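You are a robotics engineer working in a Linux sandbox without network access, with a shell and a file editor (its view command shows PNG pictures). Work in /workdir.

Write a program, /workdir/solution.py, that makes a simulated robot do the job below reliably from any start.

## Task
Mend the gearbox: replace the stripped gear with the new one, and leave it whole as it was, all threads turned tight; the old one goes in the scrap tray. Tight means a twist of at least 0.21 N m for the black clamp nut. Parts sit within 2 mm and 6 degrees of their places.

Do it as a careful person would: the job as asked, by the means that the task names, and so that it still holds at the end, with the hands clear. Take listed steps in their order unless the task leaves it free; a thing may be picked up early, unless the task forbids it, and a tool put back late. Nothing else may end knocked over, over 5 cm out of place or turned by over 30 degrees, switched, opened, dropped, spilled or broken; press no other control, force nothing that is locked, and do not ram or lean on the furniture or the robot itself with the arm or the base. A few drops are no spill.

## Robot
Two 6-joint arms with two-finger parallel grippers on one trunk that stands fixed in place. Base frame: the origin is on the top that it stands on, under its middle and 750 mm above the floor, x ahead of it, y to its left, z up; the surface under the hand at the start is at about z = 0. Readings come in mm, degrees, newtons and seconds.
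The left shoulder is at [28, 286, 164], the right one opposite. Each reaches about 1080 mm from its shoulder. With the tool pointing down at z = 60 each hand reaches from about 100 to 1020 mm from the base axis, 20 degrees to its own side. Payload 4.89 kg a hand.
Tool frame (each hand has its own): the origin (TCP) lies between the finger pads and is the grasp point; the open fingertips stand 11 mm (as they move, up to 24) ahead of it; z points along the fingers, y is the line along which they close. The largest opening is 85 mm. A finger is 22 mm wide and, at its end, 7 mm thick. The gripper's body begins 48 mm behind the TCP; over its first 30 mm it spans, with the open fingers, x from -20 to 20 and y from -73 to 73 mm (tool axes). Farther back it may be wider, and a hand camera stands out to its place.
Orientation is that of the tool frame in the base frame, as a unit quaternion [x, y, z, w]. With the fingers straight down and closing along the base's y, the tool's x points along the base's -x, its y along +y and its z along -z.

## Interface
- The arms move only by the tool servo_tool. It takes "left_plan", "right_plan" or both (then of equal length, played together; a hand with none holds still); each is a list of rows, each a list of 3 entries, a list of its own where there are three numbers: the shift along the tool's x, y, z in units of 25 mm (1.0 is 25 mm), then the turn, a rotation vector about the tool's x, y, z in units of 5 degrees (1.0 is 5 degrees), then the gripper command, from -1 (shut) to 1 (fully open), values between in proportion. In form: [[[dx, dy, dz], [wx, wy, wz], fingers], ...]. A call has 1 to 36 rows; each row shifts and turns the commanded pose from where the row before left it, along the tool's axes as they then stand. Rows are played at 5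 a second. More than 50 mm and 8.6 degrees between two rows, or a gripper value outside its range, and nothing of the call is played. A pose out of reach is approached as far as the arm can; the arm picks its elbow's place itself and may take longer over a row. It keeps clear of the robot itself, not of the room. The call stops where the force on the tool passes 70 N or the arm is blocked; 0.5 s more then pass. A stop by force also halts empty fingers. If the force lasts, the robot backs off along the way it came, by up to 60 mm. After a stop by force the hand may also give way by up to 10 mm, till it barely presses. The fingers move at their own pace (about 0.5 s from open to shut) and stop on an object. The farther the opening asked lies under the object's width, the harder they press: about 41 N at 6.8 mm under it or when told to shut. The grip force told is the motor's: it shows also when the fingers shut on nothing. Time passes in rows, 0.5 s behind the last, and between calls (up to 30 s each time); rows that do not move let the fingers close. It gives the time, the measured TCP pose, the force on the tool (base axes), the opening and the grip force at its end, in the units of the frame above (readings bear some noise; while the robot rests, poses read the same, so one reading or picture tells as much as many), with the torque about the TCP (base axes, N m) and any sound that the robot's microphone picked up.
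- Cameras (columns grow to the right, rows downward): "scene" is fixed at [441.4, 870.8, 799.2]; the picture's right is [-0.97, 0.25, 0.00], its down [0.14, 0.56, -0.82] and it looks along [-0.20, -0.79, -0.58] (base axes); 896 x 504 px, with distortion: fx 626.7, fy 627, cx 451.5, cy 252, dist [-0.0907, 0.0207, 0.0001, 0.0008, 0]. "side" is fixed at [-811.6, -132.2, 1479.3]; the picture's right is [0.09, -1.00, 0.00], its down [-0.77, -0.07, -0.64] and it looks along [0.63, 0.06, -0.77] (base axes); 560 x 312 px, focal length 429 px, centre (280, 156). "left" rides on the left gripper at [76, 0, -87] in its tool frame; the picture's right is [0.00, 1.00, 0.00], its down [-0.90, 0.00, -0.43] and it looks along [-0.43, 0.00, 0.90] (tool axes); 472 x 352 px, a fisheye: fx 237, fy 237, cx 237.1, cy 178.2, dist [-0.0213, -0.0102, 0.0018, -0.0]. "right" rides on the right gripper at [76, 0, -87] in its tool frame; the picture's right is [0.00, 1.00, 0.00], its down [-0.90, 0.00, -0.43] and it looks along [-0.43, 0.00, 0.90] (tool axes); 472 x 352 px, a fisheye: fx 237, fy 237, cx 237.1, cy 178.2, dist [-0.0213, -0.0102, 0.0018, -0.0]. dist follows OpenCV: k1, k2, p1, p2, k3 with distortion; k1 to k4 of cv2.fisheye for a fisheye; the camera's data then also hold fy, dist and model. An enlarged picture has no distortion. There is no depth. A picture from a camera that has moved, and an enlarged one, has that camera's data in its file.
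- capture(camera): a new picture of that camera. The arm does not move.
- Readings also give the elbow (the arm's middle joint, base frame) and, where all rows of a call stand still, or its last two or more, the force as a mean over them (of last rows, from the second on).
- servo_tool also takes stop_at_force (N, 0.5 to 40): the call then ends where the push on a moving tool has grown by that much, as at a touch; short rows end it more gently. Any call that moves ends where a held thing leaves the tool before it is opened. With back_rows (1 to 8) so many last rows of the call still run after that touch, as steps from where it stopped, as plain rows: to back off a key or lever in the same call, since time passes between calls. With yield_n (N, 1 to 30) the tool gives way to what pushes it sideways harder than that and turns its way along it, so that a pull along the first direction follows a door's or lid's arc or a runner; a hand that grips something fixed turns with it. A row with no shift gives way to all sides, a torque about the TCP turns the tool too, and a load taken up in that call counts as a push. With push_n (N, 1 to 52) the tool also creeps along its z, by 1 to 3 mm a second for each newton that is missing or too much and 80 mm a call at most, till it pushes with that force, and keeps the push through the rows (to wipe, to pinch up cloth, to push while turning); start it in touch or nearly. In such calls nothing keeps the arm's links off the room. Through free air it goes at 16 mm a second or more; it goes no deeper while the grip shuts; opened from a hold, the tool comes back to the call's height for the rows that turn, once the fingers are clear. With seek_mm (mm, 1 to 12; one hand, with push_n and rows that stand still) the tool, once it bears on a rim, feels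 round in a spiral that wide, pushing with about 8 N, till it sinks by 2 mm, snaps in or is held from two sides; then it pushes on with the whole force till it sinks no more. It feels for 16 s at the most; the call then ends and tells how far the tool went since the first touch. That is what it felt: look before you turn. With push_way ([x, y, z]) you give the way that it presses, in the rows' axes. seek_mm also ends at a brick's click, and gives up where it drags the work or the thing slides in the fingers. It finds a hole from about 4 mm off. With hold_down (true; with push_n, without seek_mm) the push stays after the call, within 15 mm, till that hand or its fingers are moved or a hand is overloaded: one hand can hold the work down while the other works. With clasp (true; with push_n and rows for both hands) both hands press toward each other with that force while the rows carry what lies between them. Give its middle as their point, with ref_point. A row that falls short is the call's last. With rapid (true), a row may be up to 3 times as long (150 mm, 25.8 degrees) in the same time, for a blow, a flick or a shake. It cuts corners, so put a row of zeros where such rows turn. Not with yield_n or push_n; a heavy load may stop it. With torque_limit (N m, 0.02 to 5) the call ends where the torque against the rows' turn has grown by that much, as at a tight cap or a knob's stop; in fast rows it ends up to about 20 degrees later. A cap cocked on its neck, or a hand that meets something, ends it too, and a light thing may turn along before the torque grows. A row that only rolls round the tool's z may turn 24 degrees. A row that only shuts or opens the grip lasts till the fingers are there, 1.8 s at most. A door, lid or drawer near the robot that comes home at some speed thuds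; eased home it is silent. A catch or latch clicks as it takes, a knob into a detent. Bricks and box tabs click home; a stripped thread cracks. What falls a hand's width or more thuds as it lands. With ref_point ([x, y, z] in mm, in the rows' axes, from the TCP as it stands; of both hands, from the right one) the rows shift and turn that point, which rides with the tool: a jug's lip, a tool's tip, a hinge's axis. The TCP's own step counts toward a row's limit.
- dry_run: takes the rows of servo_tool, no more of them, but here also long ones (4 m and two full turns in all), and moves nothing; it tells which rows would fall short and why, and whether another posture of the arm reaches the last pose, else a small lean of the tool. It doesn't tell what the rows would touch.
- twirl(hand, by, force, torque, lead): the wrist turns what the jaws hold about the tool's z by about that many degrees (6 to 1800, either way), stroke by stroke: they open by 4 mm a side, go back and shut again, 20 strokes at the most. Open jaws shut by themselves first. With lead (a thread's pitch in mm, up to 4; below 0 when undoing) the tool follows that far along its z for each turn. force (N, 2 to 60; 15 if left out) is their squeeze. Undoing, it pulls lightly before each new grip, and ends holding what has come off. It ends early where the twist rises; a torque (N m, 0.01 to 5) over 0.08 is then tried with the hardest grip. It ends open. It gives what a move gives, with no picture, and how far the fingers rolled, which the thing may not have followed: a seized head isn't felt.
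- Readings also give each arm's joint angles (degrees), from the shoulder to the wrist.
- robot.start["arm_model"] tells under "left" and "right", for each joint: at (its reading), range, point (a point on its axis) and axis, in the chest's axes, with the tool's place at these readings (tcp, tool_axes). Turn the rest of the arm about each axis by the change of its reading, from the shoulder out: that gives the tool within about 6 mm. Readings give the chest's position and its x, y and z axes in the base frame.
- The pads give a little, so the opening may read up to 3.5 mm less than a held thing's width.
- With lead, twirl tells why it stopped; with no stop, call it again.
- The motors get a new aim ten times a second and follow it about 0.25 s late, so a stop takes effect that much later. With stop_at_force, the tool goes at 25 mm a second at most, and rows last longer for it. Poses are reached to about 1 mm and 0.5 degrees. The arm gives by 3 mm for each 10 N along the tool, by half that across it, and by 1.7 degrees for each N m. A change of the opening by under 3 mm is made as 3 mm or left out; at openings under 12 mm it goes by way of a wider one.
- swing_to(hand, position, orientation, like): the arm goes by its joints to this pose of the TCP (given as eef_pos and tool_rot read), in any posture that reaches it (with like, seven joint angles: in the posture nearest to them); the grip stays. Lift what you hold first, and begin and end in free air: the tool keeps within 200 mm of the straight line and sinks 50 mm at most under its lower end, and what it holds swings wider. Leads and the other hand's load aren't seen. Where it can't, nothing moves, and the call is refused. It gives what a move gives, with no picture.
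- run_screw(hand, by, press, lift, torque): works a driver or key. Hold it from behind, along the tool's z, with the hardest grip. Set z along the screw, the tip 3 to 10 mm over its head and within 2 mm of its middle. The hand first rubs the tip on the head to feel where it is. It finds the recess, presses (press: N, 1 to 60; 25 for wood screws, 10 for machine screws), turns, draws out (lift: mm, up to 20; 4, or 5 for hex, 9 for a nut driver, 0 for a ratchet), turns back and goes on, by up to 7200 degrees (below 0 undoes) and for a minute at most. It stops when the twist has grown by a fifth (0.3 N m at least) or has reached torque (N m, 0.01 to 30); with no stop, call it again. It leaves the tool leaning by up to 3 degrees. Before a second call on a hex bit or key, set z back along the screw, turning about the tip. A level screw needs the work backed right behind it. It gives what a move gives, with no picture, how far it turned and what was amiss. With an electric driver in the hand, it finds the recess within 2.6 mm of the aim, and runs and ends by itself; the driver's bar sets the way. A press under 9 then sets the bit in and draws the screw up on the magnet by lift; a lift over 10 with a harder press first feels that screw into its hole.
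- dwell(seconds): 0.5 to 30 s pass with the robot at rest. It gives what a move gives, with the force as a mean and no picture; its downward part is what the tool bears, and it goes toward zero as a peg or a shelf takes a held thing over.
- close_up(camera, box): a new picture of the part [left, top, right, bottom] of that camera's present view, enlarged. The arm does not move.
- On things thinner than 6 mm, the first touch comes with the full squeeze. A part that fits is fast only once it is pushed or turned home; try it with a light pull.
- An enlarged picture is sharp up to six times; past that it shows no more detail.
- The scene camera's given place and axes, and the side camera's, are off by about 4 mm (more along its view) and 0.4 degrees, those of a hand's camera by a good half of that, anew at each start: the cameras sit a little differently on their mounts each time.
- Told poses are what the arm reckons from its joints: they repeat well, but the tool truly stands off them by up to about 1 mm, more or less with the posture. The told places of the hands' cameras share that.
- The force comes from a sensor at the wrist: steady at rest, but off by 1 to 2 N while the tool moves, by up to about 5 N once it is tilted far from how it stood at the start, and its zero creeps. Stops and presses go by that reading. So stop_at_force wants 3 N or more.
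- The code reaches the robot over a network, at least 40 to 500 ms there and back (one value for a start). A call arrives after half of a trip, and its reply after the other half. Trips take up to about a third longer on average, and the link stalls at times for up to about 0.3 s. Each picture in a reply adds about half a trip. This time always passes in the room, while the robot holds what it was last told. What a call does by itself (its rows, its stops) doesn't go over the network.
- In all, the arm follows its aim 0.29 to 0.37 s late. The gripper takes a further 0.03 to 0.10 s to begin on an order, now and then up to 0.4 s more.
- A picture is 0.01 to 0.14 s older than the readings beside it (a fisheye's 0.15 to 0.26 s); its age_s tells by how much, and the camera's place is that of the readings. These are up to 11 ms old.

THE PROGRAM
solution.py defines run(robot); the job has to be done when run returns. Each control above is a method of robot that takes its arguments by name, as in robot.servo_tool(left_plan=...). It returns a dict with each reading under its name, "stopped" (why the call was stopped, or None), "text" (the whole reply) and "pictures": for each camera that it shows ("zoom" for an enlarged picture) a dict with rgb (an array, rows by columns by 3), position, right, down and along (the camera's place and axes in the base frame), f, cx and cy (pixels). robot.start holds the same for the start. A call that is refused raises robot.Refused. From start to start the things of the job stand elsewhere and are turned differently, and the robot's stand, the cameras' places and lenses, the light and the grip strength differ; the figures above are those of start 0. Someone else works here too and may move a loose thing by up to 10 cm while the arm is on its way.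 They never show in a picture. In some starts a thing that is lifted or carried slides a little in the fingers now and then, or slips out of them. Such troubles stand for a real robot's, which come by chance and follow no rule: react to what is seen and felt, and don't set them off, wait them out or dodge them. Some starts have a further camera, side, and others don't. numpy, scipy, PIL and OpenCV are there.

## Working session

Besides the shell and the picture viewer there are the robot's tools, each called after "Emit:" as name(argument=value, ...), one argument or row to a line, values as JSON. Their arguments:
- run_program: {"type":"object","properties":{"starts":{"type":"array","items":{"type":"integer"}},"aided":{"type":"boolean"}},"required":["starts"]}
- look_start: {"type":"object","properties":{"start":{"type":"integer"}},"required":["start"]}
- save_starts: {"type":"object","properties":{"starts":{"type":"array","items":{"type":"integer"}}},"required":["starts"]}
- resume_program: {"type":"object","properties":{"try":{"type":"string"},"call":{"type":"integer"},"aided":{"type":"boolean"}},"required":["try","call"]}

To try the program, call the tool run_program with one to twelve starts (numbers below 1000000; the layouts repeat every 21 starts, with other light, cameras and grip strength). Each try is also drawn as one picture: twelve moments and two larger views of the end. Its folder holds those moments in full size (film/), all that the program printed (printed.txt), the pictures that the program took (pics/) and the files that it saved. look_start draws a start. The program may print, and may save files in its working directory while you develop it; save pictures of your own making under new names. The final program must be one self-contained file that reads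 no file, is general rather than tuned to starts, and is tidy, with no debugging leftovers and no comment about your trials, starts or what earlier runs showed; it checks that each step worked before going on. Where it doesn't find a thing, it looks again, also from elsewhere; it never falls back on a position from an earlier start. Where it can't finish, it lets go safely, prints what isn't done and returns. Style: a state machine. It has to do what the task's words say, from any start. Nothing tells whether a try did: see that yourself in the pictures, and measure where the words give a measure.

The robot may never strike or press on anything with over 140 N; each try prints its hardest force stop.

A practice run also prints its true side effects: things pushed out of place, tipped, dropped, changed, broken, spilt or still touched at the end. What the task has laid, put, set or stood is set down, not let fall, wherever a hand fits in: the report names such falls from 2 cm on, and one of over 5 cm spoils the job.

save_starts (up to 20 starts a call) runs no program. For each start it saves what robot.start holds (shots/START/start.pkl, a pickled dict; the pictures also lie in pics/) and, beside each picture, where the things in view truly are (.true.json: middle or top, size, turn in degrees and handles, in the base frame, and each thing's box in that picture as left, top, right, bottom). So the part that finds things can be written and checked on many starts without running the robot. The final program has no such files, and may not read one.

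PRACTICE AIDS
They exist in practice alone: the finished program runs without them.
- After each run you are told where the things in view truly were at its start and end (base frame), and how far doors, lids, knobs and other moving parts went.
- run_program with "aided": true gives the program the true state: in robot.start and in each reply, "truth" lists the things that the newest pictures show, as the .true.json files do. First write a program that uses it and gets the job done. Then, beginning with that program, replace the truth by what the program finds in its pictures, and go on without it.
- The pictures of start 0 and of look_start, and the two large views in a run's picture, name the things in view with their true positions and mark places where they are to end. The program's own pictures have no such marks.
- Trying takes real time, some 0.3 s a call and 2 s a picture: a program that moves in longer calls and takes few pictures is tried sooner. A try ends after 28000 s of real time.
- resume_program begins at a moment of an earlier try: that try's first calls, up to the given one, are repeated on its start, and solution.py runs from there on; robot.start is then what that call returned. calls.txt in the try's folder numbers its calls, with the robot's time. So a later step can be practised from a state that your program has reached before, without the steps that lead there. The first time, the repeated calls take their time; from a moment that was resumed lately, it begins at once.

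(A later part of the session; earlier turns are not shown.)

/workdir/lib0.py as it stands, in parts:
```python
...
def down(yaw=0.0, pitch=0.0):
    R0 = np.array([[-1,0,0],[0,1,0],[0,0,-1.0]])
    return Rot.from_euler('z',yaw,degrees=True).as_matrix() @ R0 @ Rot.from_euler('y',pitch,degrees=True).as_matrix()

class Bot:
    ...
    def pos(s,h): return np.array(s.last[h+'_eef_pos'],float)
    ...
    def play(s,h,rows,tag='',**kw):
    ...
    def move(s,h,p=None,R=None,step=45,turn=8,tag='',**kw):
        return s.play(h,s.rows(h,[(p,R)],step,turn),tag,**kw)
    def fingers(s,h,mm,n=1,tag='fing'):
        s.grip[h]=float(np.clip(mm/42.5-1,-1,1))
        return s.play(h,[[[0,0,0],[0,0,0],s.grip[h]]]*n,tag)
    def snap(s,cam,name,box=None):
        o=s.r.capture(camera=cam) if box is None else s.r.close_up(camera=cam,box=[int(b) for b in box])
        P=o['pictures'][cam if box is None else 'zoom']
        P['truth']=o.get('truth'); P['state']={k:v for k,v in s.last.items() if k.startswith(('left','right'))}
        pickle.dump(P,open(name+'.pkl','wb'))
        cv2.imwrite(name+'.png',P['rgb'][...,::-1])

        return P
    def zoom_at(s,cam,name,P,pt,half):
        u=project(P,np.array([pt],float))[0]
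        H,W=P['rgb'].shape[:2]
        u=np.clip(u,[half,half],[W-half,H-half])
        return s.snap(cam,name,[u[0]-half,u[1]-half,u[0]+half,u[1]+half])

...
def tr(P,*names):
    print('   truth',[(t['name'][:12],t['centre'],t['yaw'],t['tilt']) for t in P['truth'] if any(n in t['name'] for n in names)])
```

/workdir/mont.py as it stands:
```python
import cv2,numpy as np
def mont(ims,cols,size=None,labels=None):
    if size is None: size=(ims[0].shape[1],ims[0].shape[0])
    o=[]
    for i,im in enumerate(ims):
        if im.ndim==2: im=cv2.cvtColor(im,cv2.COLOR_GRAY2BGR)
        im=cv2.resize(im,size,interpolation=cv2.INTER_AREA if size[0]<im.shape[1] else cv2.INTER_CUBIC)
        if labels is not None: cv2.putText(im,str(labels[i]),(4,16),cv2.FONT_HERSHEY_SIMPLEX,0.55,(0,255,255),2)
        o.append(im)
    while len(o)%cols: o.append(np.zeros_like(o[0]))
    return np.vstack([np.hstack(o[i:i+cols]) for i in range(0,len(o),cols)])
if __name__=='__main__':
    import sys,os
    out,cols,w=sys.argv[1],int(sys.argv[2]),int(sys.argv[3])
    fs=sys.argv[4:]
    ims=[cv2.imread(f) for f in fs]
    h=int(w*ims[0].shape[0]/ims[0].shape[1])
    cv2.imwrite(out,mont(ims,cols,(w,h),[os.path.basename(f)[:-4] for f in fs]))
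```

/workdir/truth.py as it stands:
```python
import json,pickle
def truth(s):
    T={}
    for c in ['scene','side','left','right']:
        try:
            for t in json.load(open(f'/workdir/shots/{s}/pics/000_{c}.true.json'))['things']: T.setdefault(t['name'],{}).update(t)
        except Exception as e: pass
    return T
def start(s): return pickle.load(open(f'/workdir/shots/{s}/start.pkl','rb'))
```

```bash
cd /workdir; cat > kin0.py <<'E'
import numpy as np
SIDE={'left':1,'right':-1}
def ik(h,p,R):
    s=SIDE[h]; B=np.array([60,420*s,164.]); z=R[:,2]
    W=p-242*z; d=W-B; r=np.hypot(*d[:2])
    th=np.arctan2(d[1],d[0])+s*np.arcsin(min(1,134/r))
    u=np.array([np.cos(th),np.sin(th),0]); v=-s*np.array([-u[1],u[0],0]); Z=np.array([0,0,1.])
    a=-(z@Z)*u+(z@u)*Z; a/=np.linalg.norm(a)
    W2=W-100*a; e=W2-B; x,y=e@u,e[2]; D=np.hypot(x,y)
    c=(425**2+D*D-392**2)/(2*425*D)
    q2=np.arctan2(x,y)-np.arccos(np.clip(c,-1,1))
    E=B+425*(np.sin(q2)*u+np.cos(q2)*Z)
    return dict(B=B,u=u,v=v,E=E,W1=W2-134*v,W2=W2,W=W,a=a,th=np.degrees(th),q2=np.degrees(q2),z=z)
def caps(h,p,R,op):
    k=ik(h,p,R); B,v,E,W1,W2,W,a,z=[k[n] for n in 'B v E W1 W2 W a z'.split()]; Z=np.array([0,0,1.])
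    T=lambda *c:p+R@np.array(c,float)
    w=op/2
    return {'foot':(B-100*Z,B+20*Z,60),'sh':(B+38*v,B+158*v,60),'up':(B+138*v,B+138*v+(E-B)*400/425,50),'el':(E+27*v,E+147*v,55),'fore':(E+7*v,W1+7*v,38),
     'w1':(W1-13*v,W1+127*v,40),'w2':(W2-10*a,W2+110*a,40),'w3':(W-20*z,W+100*z,40),'body':(T(0,0,-140),T(0,0,-90),42),'cam':(T(76,0,-97),T(76,0,-98),20),'kn':(T(0,-45,-62),T(0,45,-62),20),
     'f1':(T(0,w+5,-40),T(0,w+3,12),11),'f2':(T(0,-w-5,-40),T(0,-w-3,12),11)}
def sd(a0,a1,b0,b1):
    t=np.linspace(0,1,60)[:,None]; P=a0+(a1-a0)*t; d=b1-b0
    s=np.clip((P-b0)@d/(d@d),0,1)[:,None]
    D=np.linalg.norm(P-b0-s*d,axis=1); return D.min()
E
cat > fit0.py <<'E'
from kin0 import *
import pickle,glob,re,collections
from scipy.spatial.transform import Rotation as Rot
rows=collections.defaultdict(list); why=collections.Counter(); M=[]
for f in glob.glob('runs/008*/probes.pkl'):
    for q in pickle.load(open(f,'rb')):
        m=re.search(r'short: (rows? [\d, and]+) \(row (\d): ([^;]*); short by ([\d.]+) mm and ([\d.]+)',q['text'])
        why[(q['kind'],m.group(2),m.group(3)) if m else (q['kind'],q['text'][:60])]+=1
        if not m or m.group(2)!='3': continue
        p0,p1=np.array(q['p0']),np.array(q['p1']); p=p1+(p0-p1)/np.linalg.norm(p0-p1)*float(m.group(4))
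        h=q['h']; o='left' if h=='right' else 'right'; st=q['state']
        A=caps(h,p,q['R'],st[h+'_opening']); O=caps(o,np.array(st[o+'_eef_pos']),Rot.from_quat(st[o+'_tool_rot']).as_matrix(),st[o+'_opening'])
        if q['kind']==0: M.append((A,q,p)); continue
        if 'other' in m.group(3): c=min((sd(*A[a][:2],*O[b][:2])-A[a][2]-O[b][2],a,b) for a in A for b in O); k='oth'
        else:
            X=A if q['kind']==1 else O
            c=min((sd(*A[a][:2],*X[b][:2])-A[a][2]-X[b][2],a,b) for a in list(A)[5:] for b in list(A)[:3]); k='self%d'%q['kind']
        rows[(k,c[1],c[2])].append(round(c[0]))
if __name__=='__main__':
    print(why)
    for k,v in sorted(rows.items()): print(k,len(v),np.percentile(v,[0,25,50,75,100]))
    for A,q,p in sorted(M,key=lambda m:m[2][2])[::3]: print(q['h'][0],p.round(),round(q['yaw']),q['pitch'],'cam',A['cam'][0].round())
E
python3 fit0.py; python3 -c "
import cv2
from mont import *
a=cv2.imread('shots/29/pics/000_scene.png')[0:330,480:760]
b=cv2.imread('shots/13/pics/000_scene.png')[90:420,340:620]
c=cv2.imread('shots/21/pics/000_scene.png')[0:330,200:480]
d=cv2.imread('shots/15/pics/000_scene.png')[50:380,260:540]
cv2.imwrite('v/a.jpg',mont([a,b,c,d],4,(420,495)))"
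```

```text
Counter({(0, '3', "the arm would meet the robot's body"): 140, (2, '3', 'the arm would meet the other arm'): 139, (1, '3', "the arm would meet the robot's body"): 128, (1, 'every row is in reach'): 12, (0, '2', "the arm would meet the robot's body"): 10, (2, '2', 'joint 3 at its end (1 is at the shoulder)'): 6, (1, '3', 'joint 6 at its end (1 is at the shoulder)'): 6, (2, '3', "the arm would meet the robot's body"): 4, (1, '2', "the arm would meet the robot's body"): 2, (1, '2', 'joint 6 at its end (1 is at the shoulder)'): 2, (2, '3', 'joint 3 at its end (1 is at the shoulder)'): 1})
('oth', 'body', 'sh') 2 [32.  32.5 33.  33.5 34. ]
('oth', 'cam', 'foot') 4 [22.   22.75 23.   23.25 24.  ]
('oth', 'cam', 'sh') 19 [ 8. 15. 22. 24. 29.]
('oth', 'cam', 'up') 5 [ 4. 16. 19. 25. 31.]
('oth', 'f1', 'foot') 2 [28.   28.75 29.5  30.25 31.  ]
('oth', 'f1', 'sh') 3 [19.  19.5 20.  20.  20. ]
('oth', 'f2', 'sh') 3 [13.  14.5 16.  19.  22. ]
('oth', 'kn', 'foot') 3 [21. 22. 23. 26. 29.]
('oth', 'kn', 'sh') 15 [13.  21.  23.  29.5 35. ]
('oth', 'kn', 'up') 4 [20.  24.5 27.  29.5 34. ]
('oth', 'w2', 'up') 76 [-5.    1.75 10.   17.   36.  ]
('oth', 'w3', 'up') 3 [1. 1. 1. 2. 3.]
('self1', 'body', 'sh') 7 [ 34.   41.   43.   43.5 101. ]
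('self1', 'cam', 'sh') 29 [14. 21. 25. 29. 37.]
('self1', 'f1', 'sh') 10 [16.   27.   31.5  32.75 40.  ]
('self1', 'f2', 'sh') 8 [ 26.    31.    33.    35.75 116.  ]
('self1', 'kn', 'sh') 51 [14. 25. 29. 33. 42.]
('self1', 'w1', 'foot') 24 [37.   37.75 38.   39.   40.  ]
('self1', 'w2', 'up') 5 [ 37.  38.  38. 182. 210.]
('self2', 'body', 'sh') 2 [21.  26.5 32.  37.5 43. ]
('self2', 'kn', 'foot') 1 [42. 42. 42. 42. 42.]
('self2', 'w2', 'up') 2 [ 9.   11.25 13.5  15.75 18.  ]
r [ 90. -55.  30.] 25 -20 cam [ -4. -99.  95.]
l [ 99. -27.  32.] 1 0 cam [ 23. -28. 129.]
l [90.  8. 42.] 93 -20 cam [ 96. -96. 107.]
r [ 69. -13.  44.] 150 0 cam [135. -50. 141.]
r [ 73. -17.  49.] 194 0 cam [147.   1. 146.]
r [ 61. -39.  52.] 124 0 cam [ 103. -102.  149.]
l [84. 19. 56.] -60 0 cam [ 46.  84. 153.]
l [77. -5. 58.] 15 20 cam [ 40. -15. 175.]
l [ 72. -14.  59.] 17 0 cam [ -1. -36. 156.]
r [ 55. -40.  70.] -55 0 cam [ 12.  22. 167.]
r [ 64. -51.  75.] 48 20 cam [ 39. -80. 192.]
r [ 29. -69.  76.] -91 -20 cam [ 31.  35. 141.]
r [ 60. -46.  79.] 14 -20 cam [-41. -72. 144.]
r [ 38. -34.  81.] -70 0 cam [ 12.  37. 178.]
r [57.  4. 84.] 33 20 cam [ 25. -16. 201.]
r [ 36. -48.  86.] 110 0 cam [  62. -119.  183.]
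r [94. 15. 90.] -13 -20 cam [ -8.  38. 155.]
l [30. 44. 95.] 87 0 cam [ 25. -32. 192.]
r [ 58. -19.  98.] 27 0 cam [-10. -53. 195.]
l [ 48.  17. 108.] 28 20 cam [ 14.  -0. 225.]
r [ 50.   4. 109.] 31 0 cam [-15. -35. 206.]
r [ 69.  -7. 112.] -54 -20 cam [  7.  77. 178.]
r [ 56.   0. 116.] 123 0 cam [ 98. -63. 213.]
r [ 38. -28. 120.] -37 20 cam [  7.  -5. 237.]
r [ 61.   2. 123.] 72 0 cam [ 38. -71. 220.]
r [ 48. -36. 127.] 74 -20 cam [  19. -137.  193.]
r [ 34. -24. 131.] 13 0 cam [-40. -40. 228.]
r [ 42. -30. 134.] 116 20 cam [ 58. -64. 251.]
r [ 29. -34. 136.] 10 20 cam [ -8. -41. 253.]
r [ 71.  17. 139.] -8 0 cam [ -4.  27. 236.]
r [ 26. -39. 141.] 181 0 cam [102. -38. 238.]
r [ 44. -39. 143.] 10 -20 cam [-59. -57. 208.]
r [ 21. -37. 146.] -7 0 cam [-54. -29. 243.]
l [ 34.  13. 149.] -192 -20 cam [136.  -9. 214.]
r [ 34.   1. 156.] -41 0 cam [-23.  51. 253.]
r [ 33. -33. 166.] 114 20 cam [ 49. -68. 283.]
l [ 31.  41. 175.] -189 20 cam [ 69.  34. 292.]
r [ 34.  -4. 176.] 116 -20 cam [ 80. -98. 241.]
l [ 68.  12. 180.] -159 20 cam [104.  26. 297.]
r [ 54. -22. 182.] 95 20 cam [ 57. -60. 299.]
r [ 26. -25. 185.] 187 0 cam [101. -15. 282.]
l [ 12.  25. 188.] -105 0 cam [ 31.  99. 285.]
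r [ 27. -20. 188.] -75 0 cam [  7.  53. 285.]
r [ 59. -41. 190.] 174 20 cam [ 97. -45. 307.]
l [ 19.  43. 192.] -135 0 cam [ 73.  96. 289.]
r [ 47.  15. 194.] -85 0 cam [ 40.  91. 291.]
r [ 66. -24. 197.] -10 0 cam [ -9. -11. 294.]
```

View /workdir/v/a.jpg

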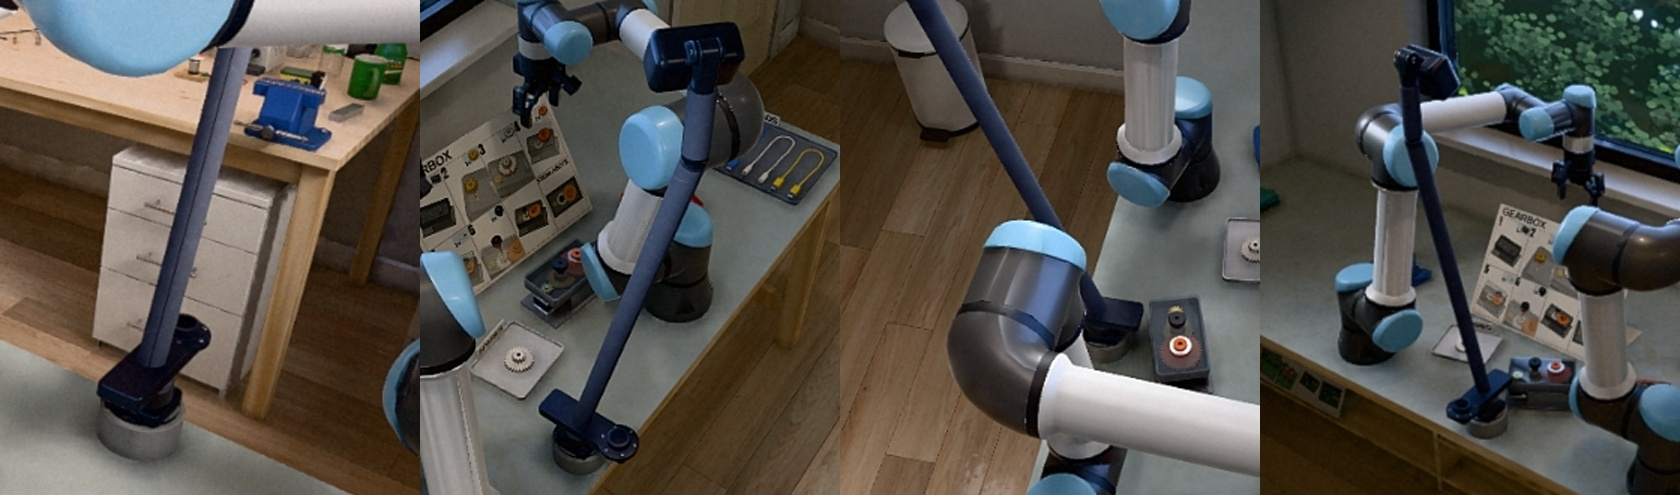

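```bash
cd /workdir; cat > fit1.py <<'E'
from kin0 import *
import pickle,glob,re,collections
from scipy.spatial.transform import Rotation as Rot
from scipy.optimize import least_squares
D=[]
for f in glob.glob('runs/008*/probes.pkl'):
    for q in pickle.load(open(f,'rb')):
        m=re.search(r'short: (rows? [\d, and]+) \(row (\d): ([^;]*); short by ([\d.]+) mm and ([\d.]+)',q['text'])
        if not m or m.group(2)!='3' or 'meet' not in m.group(3): continue
        p0,p1=np.array(q['p0']),np.array(q['p1']); p=p1+(p0-p1)/np.linalg.norm(p0-p1)*float(m.group(4))
        h=q['h']; o='left' if h=='right' else 'right'; st=q['state']
        po,Ro=np.array(st[o+'_eef_pos']),Rot.from_quat(st[o+'_tool_rot']).as_matrix()
        D.append((ik(h,p,q['R']),p,q['R'],st[h+'_opening'],ik(o,po,Ro),q['kind'],'other' in m.group(3)))
P0=dict(foot=62,sh=60,shl=158,up=50,el=55,fore=38,w1=40,w1a=13,w2=40,w2a=10,w2b=100,w3=40,w3a=20,body=42,bz=90,camx=76,camz=95,cam=20,kny=45,knz=62,kn=20,f=11,m0x=10,m0=25,m1x=-180,mf=45,mfz=30,bx=30,bzz=95,br=30)
names=list(P0)
def segs(A,B):
    a0,a1=A[:,None,0],A[:,None,1]; b0,b1=B[None,:,0],B[None,:,1]
    d1,d2,r=a1-a0,b1-b0,a0-b0; dot=lambda x,y:(x*y).sum(-1)
    a,e,f,c,b=dot(d1,d1),dot(d2,d2),dot(d2,r),dot(d1,r),dot(d1,d2)
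    s=np.clip((b*f-c*e)/np.maximum(a*e-b*b,1e-6),0,1); t=np.clip((b*s+f)/e,0,1); s=np.clip((b*t-c)/a,0,1)
    return np.linalg.norm(r+d1*s[...,None]-d2*t[...,None],axis=-1)
Z=np.array([0,0,1.])
def body(k,g):
    B,v,E,W1,W2,W,a,z=[k[n] for n in 'B v E W1 W2 W a z'.split()]
    return {'foot':(B-120*Z,B+20*Z,g['foot']),'sh':(B+38*v,B+g['shl']*v,g['sh']),'up':(B+138*v,E+138*v,g['up']),'el':(E+27*v,E+147*v,g['el']),'fore':(E+7*v,W1+7*v,g['fore']),
     'w1':(W1-g['w1a']*v,W1+127*v,g['w1']),'w2':(W2-g['w2a']*a,W2+g['w2b']*a,g['w2']),'w3':(W-g['w3a']*z,W+100*z,g['w3'])}
def cl(x,names_out=False):
    g=dict(zip(names,x)); out=[]
    M={'pole':(np.array([g['m0x'],0,100]),np.array([g['m1x'],0,700]),g['m0']),'mfoot':(np.zeros(3),Z*g['mfz'],g['mf']),'brk':(np.array([g['bx'],0,g['bzz']]),np.array([-80,0,g['bzz']]),g['br'])}
    for k,p,R,op,ko,kind,oth in D:
        A=body(k,g); T=lambda *c:p+R@np.array(c,float); w=op/2
        A.update({'body':(T(0,0,-140),T(0,0,-g['bz']),g['body']),'cam':(T(g['camx'],0,-g['camz']),T(30,0,-g['camz']-25),g['cam']),'kn':(T(0,-g['kny'],-g['knz']),T(0,g['kny'],-g['knz']),g['kn']),'f1':(T(0,w+12,-40),T(0,w+3,12),g['f']),'f2':(T(0,-w-12,-40),T(0,-w-3,12),g['f'])})
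        if oth: X=body(ko,g); Y=A
        elif kind==1: X={n:A[n] for n in ('foot','sh','up')}; Y={n:A[n] for n in list(A)[5:]}
        else: X=dict(M,foot=body(ko,g)['foot']); Y=A
        d=segs(np.array([c[:2] for c in Y.values()]),np.array([c[:2] for c in X.values()]))-np.array([c[2] for c in Y.values()])[:,None]-np.array([c[2] for c in X.values()])
        i,j=np.unravel_index(d.argmin(),d.shape)
        out.append((d.min(),'oth' if oth else kind,list(Y)[i],list(X)[j]) if names_out else d.min())
    return out
x0=np.array(list(P0.values()),float)
w=np.array([0.03 if n[0] in 'm' or n in('bx','bzz','br') else 0.15 for n in names])
r=least_squares(lambda x:np.r_[np.array(cl(x))-20,(x-x0)*w],x0,loss='cauchy',f_scale=5,max_nfev=25,diff_step=None)
print(dict(zip(names,r.x.round().tolist())))
rows=collections.defaultdict(list)
for c in cl(r.x,True): rows[str(c[1:])].append(c[0])
for k,v in sorted(rows.items()): print(k,len(v),np.percentile(v,[0,25,50,75,100]).round())
E
time python3 fit1.py
```

```text
{'foot': 69.0, 'sh': 70.0, 'shl': 143.0, 'up': 29.0, 'el': 55.0, 'fore': 38.0, 'w1': 50.0, 'w1a': 13.0, 'w2': 41.0, 'w2a': 22.0, 'w2b': 96.0, 'w3': 37.0, 'w3a': 37.0, 'body': 43.0, 'bz': 72.0, 'camx': 80.0, 'camz': 99.0, 'cam': 13.0, 'kny': 45.0, 'knz': 65.0, 'kn': 18.0, 'f': 12.0, 'm0x': 1.0, 'm0': 2.0, 'm1x': -148.0, 'mf': 38.0, 'mfz': 19.0, 'bx': -1.0, 'bzz': 83.0, 'br': 15.0}
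('oth', 'body', 'foot') 3 [18. 23. 27. 27. 28.]
('oth', 'body', 'sh') 16 [10. 21. 23. 26. 34.]
('oth', 'cam', 'foot') 6 [16. 18. 19. 21. 22.]
('oth', 'cam', 'sh') 21 [ 4. 12. 17. 20. 35.]
('oth', 'f1', 'foot') 1 [18. 18. 18. 18. 18.]
('oth', 'f1', 'sh') 9 [ 8.  9. 13. 26. 35.]
('oth', 'f2', 'sh') 4 [ 2.  4.  7. 14. 25.]
('oth', 'kn', 'foot') 8 [14. 16. 17. 19. 23.]
('oth', 'kn', 'sh') 33 [ 4. 14. 17. 21. 27.]
('oth', 'w1', 'up') 11 [13. 18. 19. 20. 35.]
('oth', 'w2', 'sh') 2 [20. 24. 27. 31. 35.]
('oth', 'w2', 'up') 22 [16. 19. 21. 22. 26.]
('oth', 'w3', 'up') 3 [20. 20. 20. 21. 21.]
(0, 'body', 'brk') 3 [15. 18. 22. 22. 22.]
(0, 'body', 'pole') 32 [ 5. 14. 17. 22. 28.]
(0, 'cam', 'pole') 14 [21. 21. 22. 24. 25.]
(0, 'f1', 'brk') 9 [17. 19. 20. 21. 23.]
(0, 'f1', 'mfoot') 13 [17. 20. 20. 22. 25.]
(0, 'f1', 'pole') 9 [16. 18. 19. 20. 22.]
(0, 'f2', 'brk') 5 [18. 18. 18. 19. 23.]
(0, 'f2', 'mfoot') 9 [18. 18. 19. 19. 24.]
(0, 'f2', 'pole') 4 [16. 17. 18. 20. 21.]
(0, 'kn', 'brk') 4 [20. 21. 21. 22. 25.]
(0, 'kn', 'pole') 30 [17. 19. 20. 22. 24.]
(0, 'w2', 'pole') 3 [15. 17. 19. 19. 20.]
(0, 'w3', 'pole') 5 [18. 19. 19. 21. 21.]
(1, 'body', 'sh') 7 [13. 17. 19. 29. 31.]
(1, 'cam', 'sh') 18 [ 9. 18. 20. 22. 24.]
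(1, 'f1', 'sh') 13 [16. 20. 21. 23. 27.]
(1, 'f2', 'sh') 9 [16. 21. 22. 25. 28.]
(1, 'kn', 'sh') 41 [ 6. 19. 21. 23. 28.]
(1, 'w1', 'foot') 36 [18. 19. 20. 21. 29.]
(1, 'w2', 'sh') 4 [16. 18. 18. 19. 19.]
(2, 'body', 'foot') 1 [31. 31. 31. 31. 31.]
(2, 'f2', 'foot') 1 [32. 32. 32. 32. 32.]
(2, 'kn', 'foot') 2 [19. 19. 19. 19. 19.]
real	0m46.244s
user	0m47.030s
sys	0m0.130s
```

```bash
cd /workdir
python3 mont.py v/a.jpg 4 472 runs/008_start{0,11,12,17}/{sv1_left,sv1_right,z_case,z_new}.png
```

```text
(no output)
```

View /workdir/v/a.jpg

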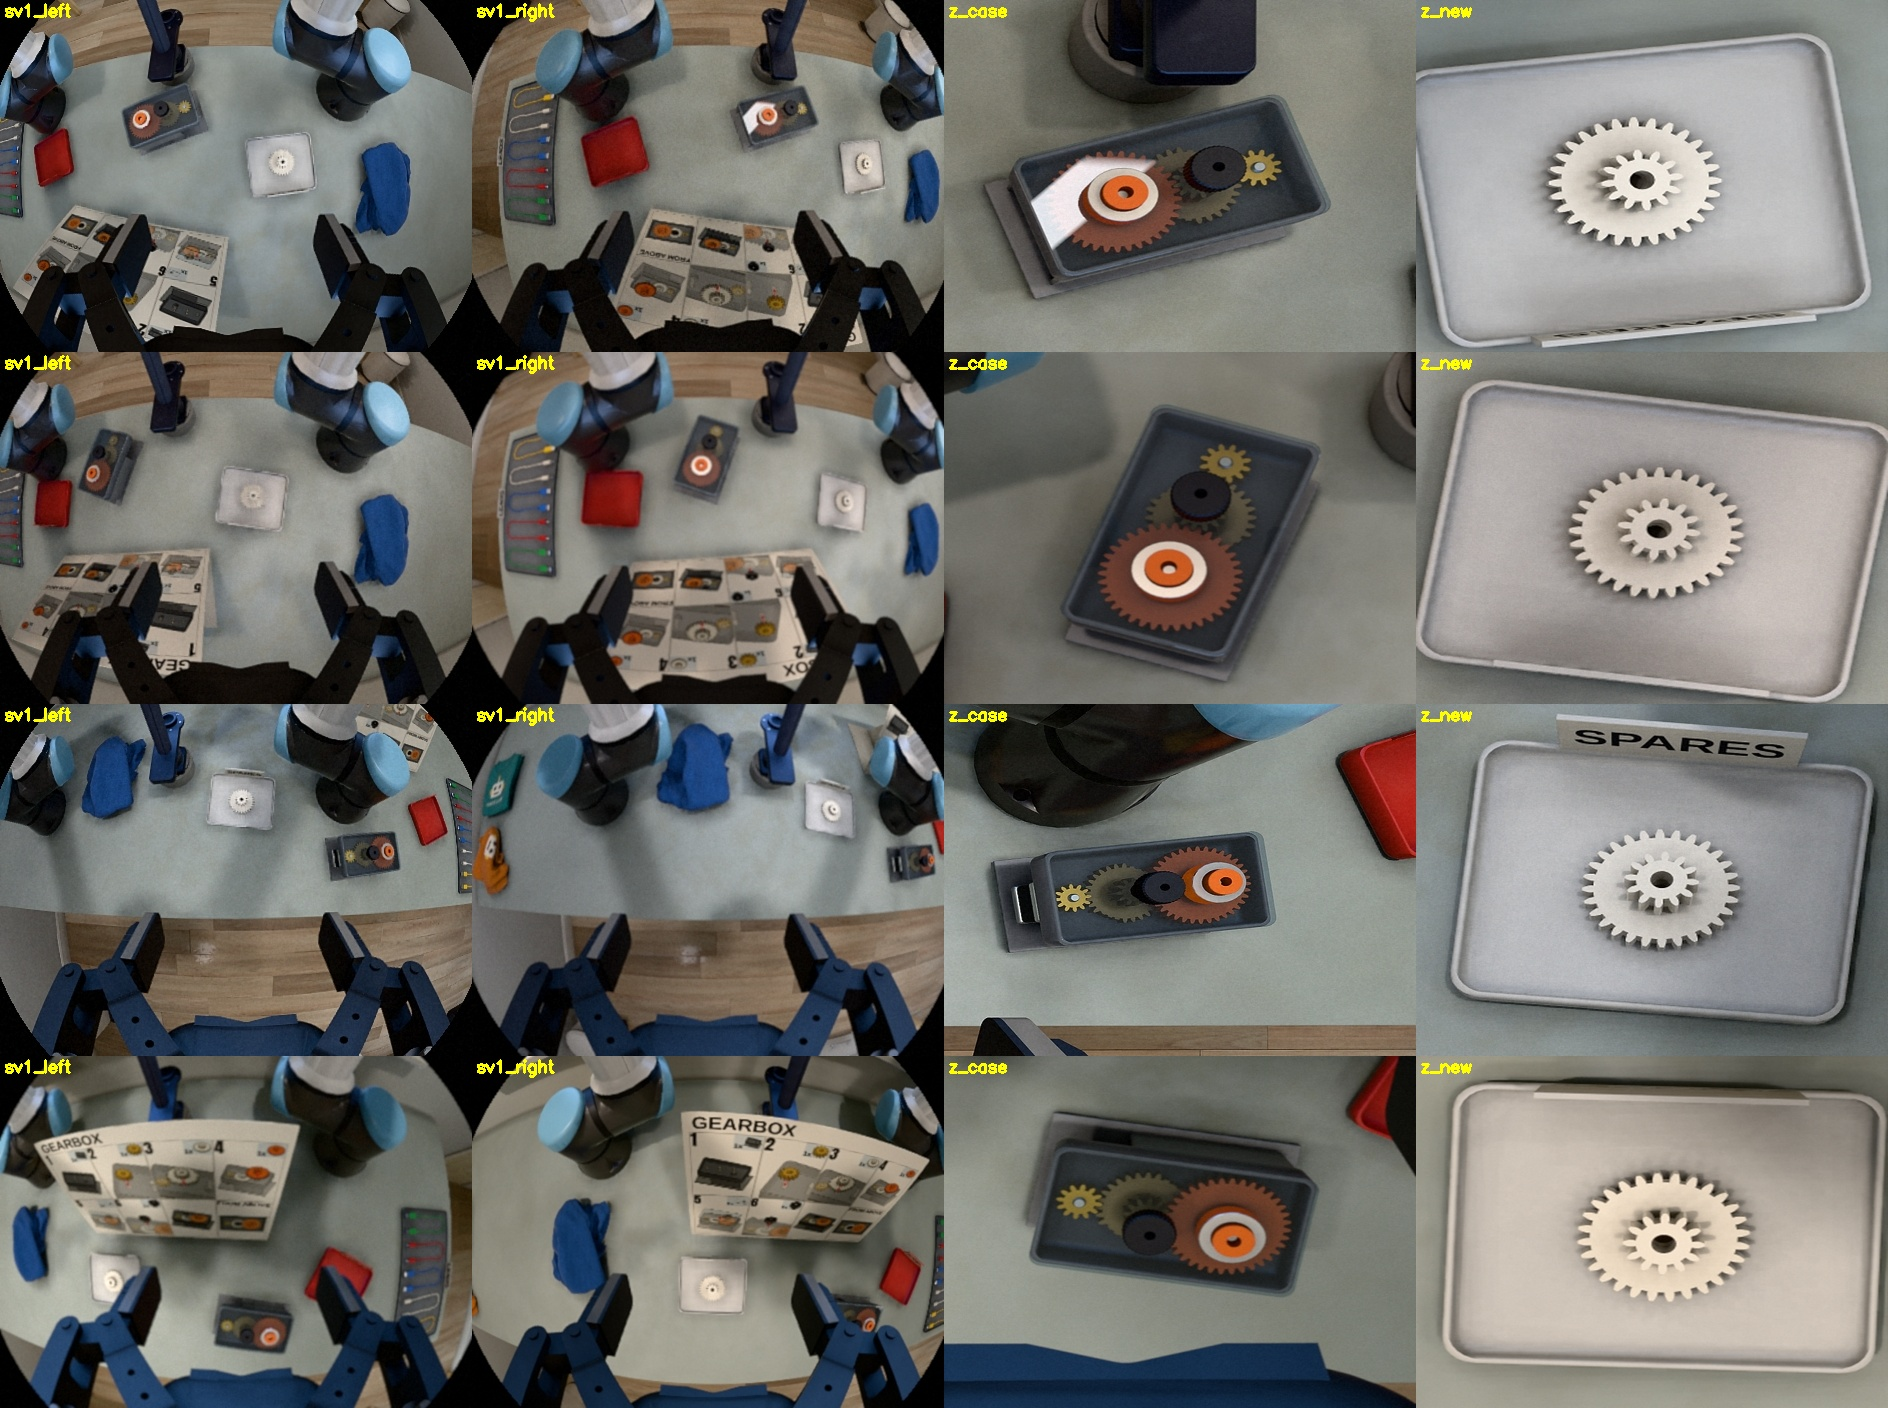

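```bash
cd /workdir; cat >> lib0.py <<'E'

import builtins
def print(*a,**k):
    with open('log.txt','a') as f: builtins.print(*a,file=f,**k)
def roll(b,h,deg,tag='roll',rate=23.5,**kw):
    n=int(np.ceil(abs(deg)/rate))
    return b.play(h,[[[0,0,0],[0,0,deg/n/5],b.grip[h]]]*n,tag,**kw)
def still(b,h,n,tag='still',**kw):
    return b.play(h,[[[0,0,0],[0,0,0],b.grip[h]]]*n,tag,**kw)
E
cat > e7.py <<'E'
def run(robot):
    b=Bot(robot); h='right'; b.grip[h]=-1
    N=np.array([203.1,36.3]); R=down(-71.8)
    rng=np.random.default_rng(0)
    for L,step in ((2.2,50),(5,50),(12,50),(6,1)):
        E=[]
        for i in range(5):
            u=rng.normal(size=3); u*=L/np.linalg.norm(u)
            b.move(h,b.cmd[h][0]+u,R,step=step,tag=None); E.append(b.pos(h)-b.cmd[h][0])
        print(L,step,np.round(E,1).tolist())
    b.move(h,[*N,170],R,tag=None)
    P=b.snap(h,'e0'); b.zoom_at(h,'e0z',P,[*N,75],70)
    for off,dy in ((0,0),(.6,0),(1.2,0),(2,0),(0,3),(0,6.4)):
        q=N+R[:2,0]*off
        b.move(h,[*q,130],down(-71.8+dy),tag=None)
        b.move(h,[*q,87],step=2,stop_at_force=5,tag='ins %.1f %.1f'%(off,dy))
        if off==2:
            still(b,h,3,'seek',push_n=8,seek_mm=4)
        if dy:
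            P=b.snap(h,'m'); b.zoom_at(h,'mesh%d'%dy,P,[*N,75],100); tr(P,'case','strip','pinion')
        if dy>6:
            roll(b,h,13,rate=1.3,push_n=4,tag='mesh')
            P=b.zoom_at(h,'meshed',P,[*N,75],100); tr(P,'case','strip','pinion')
            roll(b,h,-6.6,rate=1.3,tag='turn')
        b.move(h,[*b.pos(h)[:2],130],step=10,tag='out')
    b.move(h,[*N,130],R,tag=None)
    b.move(h,[*N,87],step=2,stop_at_force=5,tag='ins')
    b.fingers(h,44)
    b.move(h,[*N,145],tag=None)
    b.move(h,[310.2,110.7,145],down(18.2),tag=None)
    b.move(h,[310.2,110.7,42.3],step=30)
    b.fingers(h,0)
    b.move(h,[310.2,110.7,145],tag=None)
    O=np.array([217.2,-9.7])
    b.move(h,[*O,145],tag=None)
    P=b.snap(h,'m'); tr(P,'case','strip','pinion','orange')
    for off,dy in ((1.2,0),(0,5),(0,0)):
        q=O+down(18.2)[:2,0]*off
        b.move(h,[*q,135],down(18.2+dy),tag=None)
        b.move(h,[*q,104],step=2,stop_at_force=5,tag='oins %.1f %.1f'%(off,dy))
        if off or dy: b.move(h,[*b.pos(h)[:2],135],step=10,tag=None)
E
cat lib0.py e7.py > solution.py
```

```text
(no output)
```

Emit:
resume_program(
  try="006_start2",
  call=94,
  aided=true,
)

```text
start 2: the program ran to its end; ended at 290 s after 67 calls; force stops 0; side effects: gears output is still touched; picture: runs/009_start2/film.png
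truly, at the start (base frame, mm): gearbox case middle [208.0, 21.0, 45.0], turned -73.0 degrees; brass pinion middle [192.0, 75.0, 59.0], turned -73.0 degrees; new gear middle [207.0, 235.0, 14.0], turned -108.0 degrees; orange output gear middle [218.0, -9.0, 82.0], turned -73.0 degrees; clear gearbox cover middle [208.0, 21.0, 84.0], turned -73.0 degrees; black clamp nut middle [203.0, 36.0, 93.0], turned -73.0 degrees; stripped gear middle [203.0, 36.0, 64.0], turned -73.0 degrees; gears scrap top [203.0, -343.0, 4.0], turned -94.0 degrees; gearbox leaflet middle [470.0, 9.0, 133.0], turned -85.0 degrees
truly, at the end (base frame, mm): gearbox case middle [208.0, 21.0, 45.0], turned -73.0 degrees; brass pinion middle [191.0, 74.0, 59.0], turned -70.0 degrees; new gear middle [207.0, 235.0, 14.0], turned -108.0 degrees; orange output gear middle [217.0, -10.0, 104.0], turned -73.0 degrees; clear gearbox cover middle [239.0, -189.0, 8.0], turned -1.0 degrees; black clamp nut middle [331.0, -129.0, 13.0], turned 165.0 degrees; stripped gear middle [203.0, 36.0, 64.0], turned -73.0 degrees; gears scrap top [203.0, -343.0, 4.0], turned -94.0 degrees; gearbox leaflet middle [470.0, 9.0, 133.0], turned -85.0 degrees; spares tray middle [211.0, 233.0, 21.0], turned -108.0 degrees; scrap tray middle [203.0, -343.0, 26.0], turned -94.0 degrees
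```

```bash
cd /workdir/runs/; cd $(ls -d 0* | tail -1); pwd; cut -c1-330 log.txt; python3 ../../mont.py ../../v/a.jpg 4 472 e0z.png mesh3.png mesh6.png meshed.png
```

```text
/workdir/runs/009_start2
2.2 50 [[0.5, 0.2, -0.5], [0.1, 0.1, -0.7], [0.6, -0.2, -0.1], [0.1, -0.1, -0.0], [0.4, 0.1, -0.2]]
5 50 [[0.5, -0.6, -0.1], [0.2, -0.8, -0.7], [0.7, 0.0, -0.2], [0.0, -0.3, -0.3], [0.2, -0.2, -0.8]]
12 50 [[0.7, -0.5, 0.4], [0.2, -0.3, -0.4], [0.5, -0.7, -0.7], [0.2, -0.2, -0.3], [0.7, -0.8, -0.4]]
6 1 [[0.4, -0.6, -0.8], [0.6, -0.6, -0.0], [0.7, -0.4, -0.5], [1.1, -1.0, -0.2], [0.6, -1.3, -0.2]]
ins 0.0 0.0 t204/311 r (203.0 35.8 92.4) y-71.8 e (-0.1 -0.5 0.0) (0.1 0.2 0.0) F (-0.3 1.5 -0.8) Tz 0.01 op 27.2 32.4 stopped in row 21 (right hand): touch
out t206/314 r (204.1 34.8 130.8) y-71.8 e (1.1 -1.0 0.8) (0.2 0.1 0.0) F (-0.3 0.4 -1.2) Tz 0.03 op 27.2 33.0
ins 0.6 0.0 t212/324 r (203.1 36.4 90.1) y-71.8 e (0.2 -0.5 0.0) (0.2 0.1 0.0) F (-0.1 -0.1 0.0) Tz 0.01 op 27.2 32.8 stopped in row 22 (right hand): touch
out t214/327 r (204.0 35.4 130.5) y-71.8 e (0.9 -1.0 0.5) (0.2 0.1 0.0) F (-0.2 0.7 -1.5) Tz -0.01 op 27.2 32.7
ins 1.2 0.0 t219/334 r (203.4 36.5 109.3) y-71.8 e (0.7 -0.9 0.0) (0.1 0.2 0.0) F (-0.5 0.7 -0.4) Tz 0.02 op 27.2 32.8 stopped in row 13 (right hand): touch
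out t220/336 r (204.4 35.4 130.5) y-71.8 e (1.0 -1.1 0.5) (0.2 0.1 0.0) F (0.3 0.7 -1.0) Tz 0.0 op 27.2 33.2
ins 2.0 0.0 t225/343 r (202.9 36.7 109.2) y-71.8 e (0.4 -1.5 0.0) (0.1 0.1 0.0) F (-1.0 -0.8 -0.6) Tz 0.01 op 27.2 32.6 stopped in row 13 (right hand): touch
seek t233/360 r (203.1 35.7 89.9) y-71.6 e (0.0 0.0 0.0) (0.0 0.0 0.0) F (-1.1 1.3 0.0) Tz -0.01 op 27.2 32.7 the right tool went since the first touch: [0.3, -0.9, 0.0] stopped in row 3 (right hand): it sank and bears again, or is held from two sides; the commanded pose is now the measured one
out t235/363 r (203.1 35.4 130.1) y-71.6 e (0.0 -0.3 0.1) (0.0 0.0 0.0) F (-0.2 0.2 -1.2) Tz 0.0 op 27.2 32.8
ins 0.0 3.0 t242/372 r (203.1 36.3 90.0) y-68.9 e (0.0 0.0 0.0) (0.2 0.3 -0.1) F (-0.7 0.4 0.4) Tz 0.02 op 27.2 33.0 stopped in row 22 (right hand): touch
   truth [('gearbox case', [208.0, 21.0, 45.0], -73.0, 0), ('brass pinion', [191.0, 74.0, 59.0], -75.0, 0), ('stripped gea', [203.0, 36.0, 64.0], -70.0, 0)]
out t244/379 r (203.0 36.2 130.2) y-68.9 e (-0.1 -0.1 0.2) (-0.2 0.3 -0.1) F (0.3 0.1 -1.0) Tz 0.0 op 27.2 32.7
ins 0.0 6.4 t250/385 r (203.1 36.2 99.2) y-65.5 e (0.0 -0.1 0.0) (-0.3 0.2 -0.1) F (0.2 -0.2 -0.2) Tz 0.01 op 27.2 32.8 stopped in row 18 (right hand): touch
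   truth [('gearbox case', [208.0, 21.0, 45.0], -73.0, 0), ('brass pinion', [191.0, 74.0, 59.0], -75.0, 0), ('stripped gea', [203.0, 36.0, 74.0], -66.0, 3)]
mesh t254/395 r (203.1 36.2 93.4) y-78.2 e (0.0 0.0 0.0) (0.0 0.0 0.0) F (-0.4 0.0 2.3) Tz 0.03 op 27.2 33.0
   truth [('gearbox case', [208.0, 21.0, 45.0], -73.0, 0), ('brass pinion', [191.0, 75.0, 59.0], -62.0, 0), ('stripped gea', [203.0, 36.0, 68.0], -79.0, 3)]
turn t256/401 r (203.0 36.1 92.8) y-71.7 e (-0.1 -0.1 -0.6) (0.0 -0.2 -0.1) F (-0.4 0.5 0.1) Tz 0.03 op 27.2 32.7
out t258/404 r (203.3 36.2 129.4) y-71.7 e (0.3 0.1 -0.6) (0.1 -0.1 -0.1) F (-0.3 0.5 -0.8) Tz 0.01 op 27.2 32.7
ins t264/413 r (203.0 36.0 92.6) y-72.0 e (-0.1 -0.3 0.0) (0.1 -0.1 -0.2) F (-0.1 1.0 -2.7) Tz 0.02 op 27.2 32.9 stopped in row 21 (right hand): touch
fing t265/414 r (202.9 36.0 93.1) y-72.0 e (-0.2 -0.3 0.5) (0.1 -0.1 -0.2) F (-0.3 0.2 -0.3) Tz 0.02 op 44.5 0.1
 t272/421 r (310.9 110.3 43.4) y17.9 e (0.7 -0.4 1.1) (0.2 0.3 -0.3) F (-0.2 0.5 -0.1) Tz 0.02 op 44.5 0.1
fing t273/422 r (310.4 110.5 43.7) y17.9 e (0.2 -0.2 1.4) (0.3 0.2 -0.3) F (-0.1 -0.2 0.5) Tz 0.02 op 24.0 32.7
   truth [('gearbox case', [208.0, 21.0, 45.0], -73.0, 0), ('brass pinion', [191.0, 74.0, 59.0], -70.0, 0), ('orange outpu', [217.0, -9.0, 118.0], -73.0, 0), ('stripped gea', [203.0, 36.0, 64.0], -73.0, 0)]
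oins 1.2 0.0 t280/434 r (217.0 -9.9 131.7) y17.8 e (0.9 0.2 0.0) (0.2 -0.3 -0.4) F (0.7 0.3 0.2) Tz 0.02 op 24.0 33.0 stopped in row 5 (right hand): touch
oins 0.0 5.0 t285/443 r (217.6 -10.0 118.0) y22.8 e (0.4 -0.3 0.0) (0.4 0.2 -0.4) F (0.1 0.3 0.9) Tz 0.01 op 24.0 32.5 stopped in row 12 (right hand): touch
oins 0.0 0.0 t290/449 r (217.9 -10.0 130.6) y17.9 e (0.7 -0.3 0.0) (0.2 -0.1 -0.3) F (0.7 -0.2 -1.1) Tz 0.02 op 24.0 33.0 stopped in row 5 (right hand): touch
```

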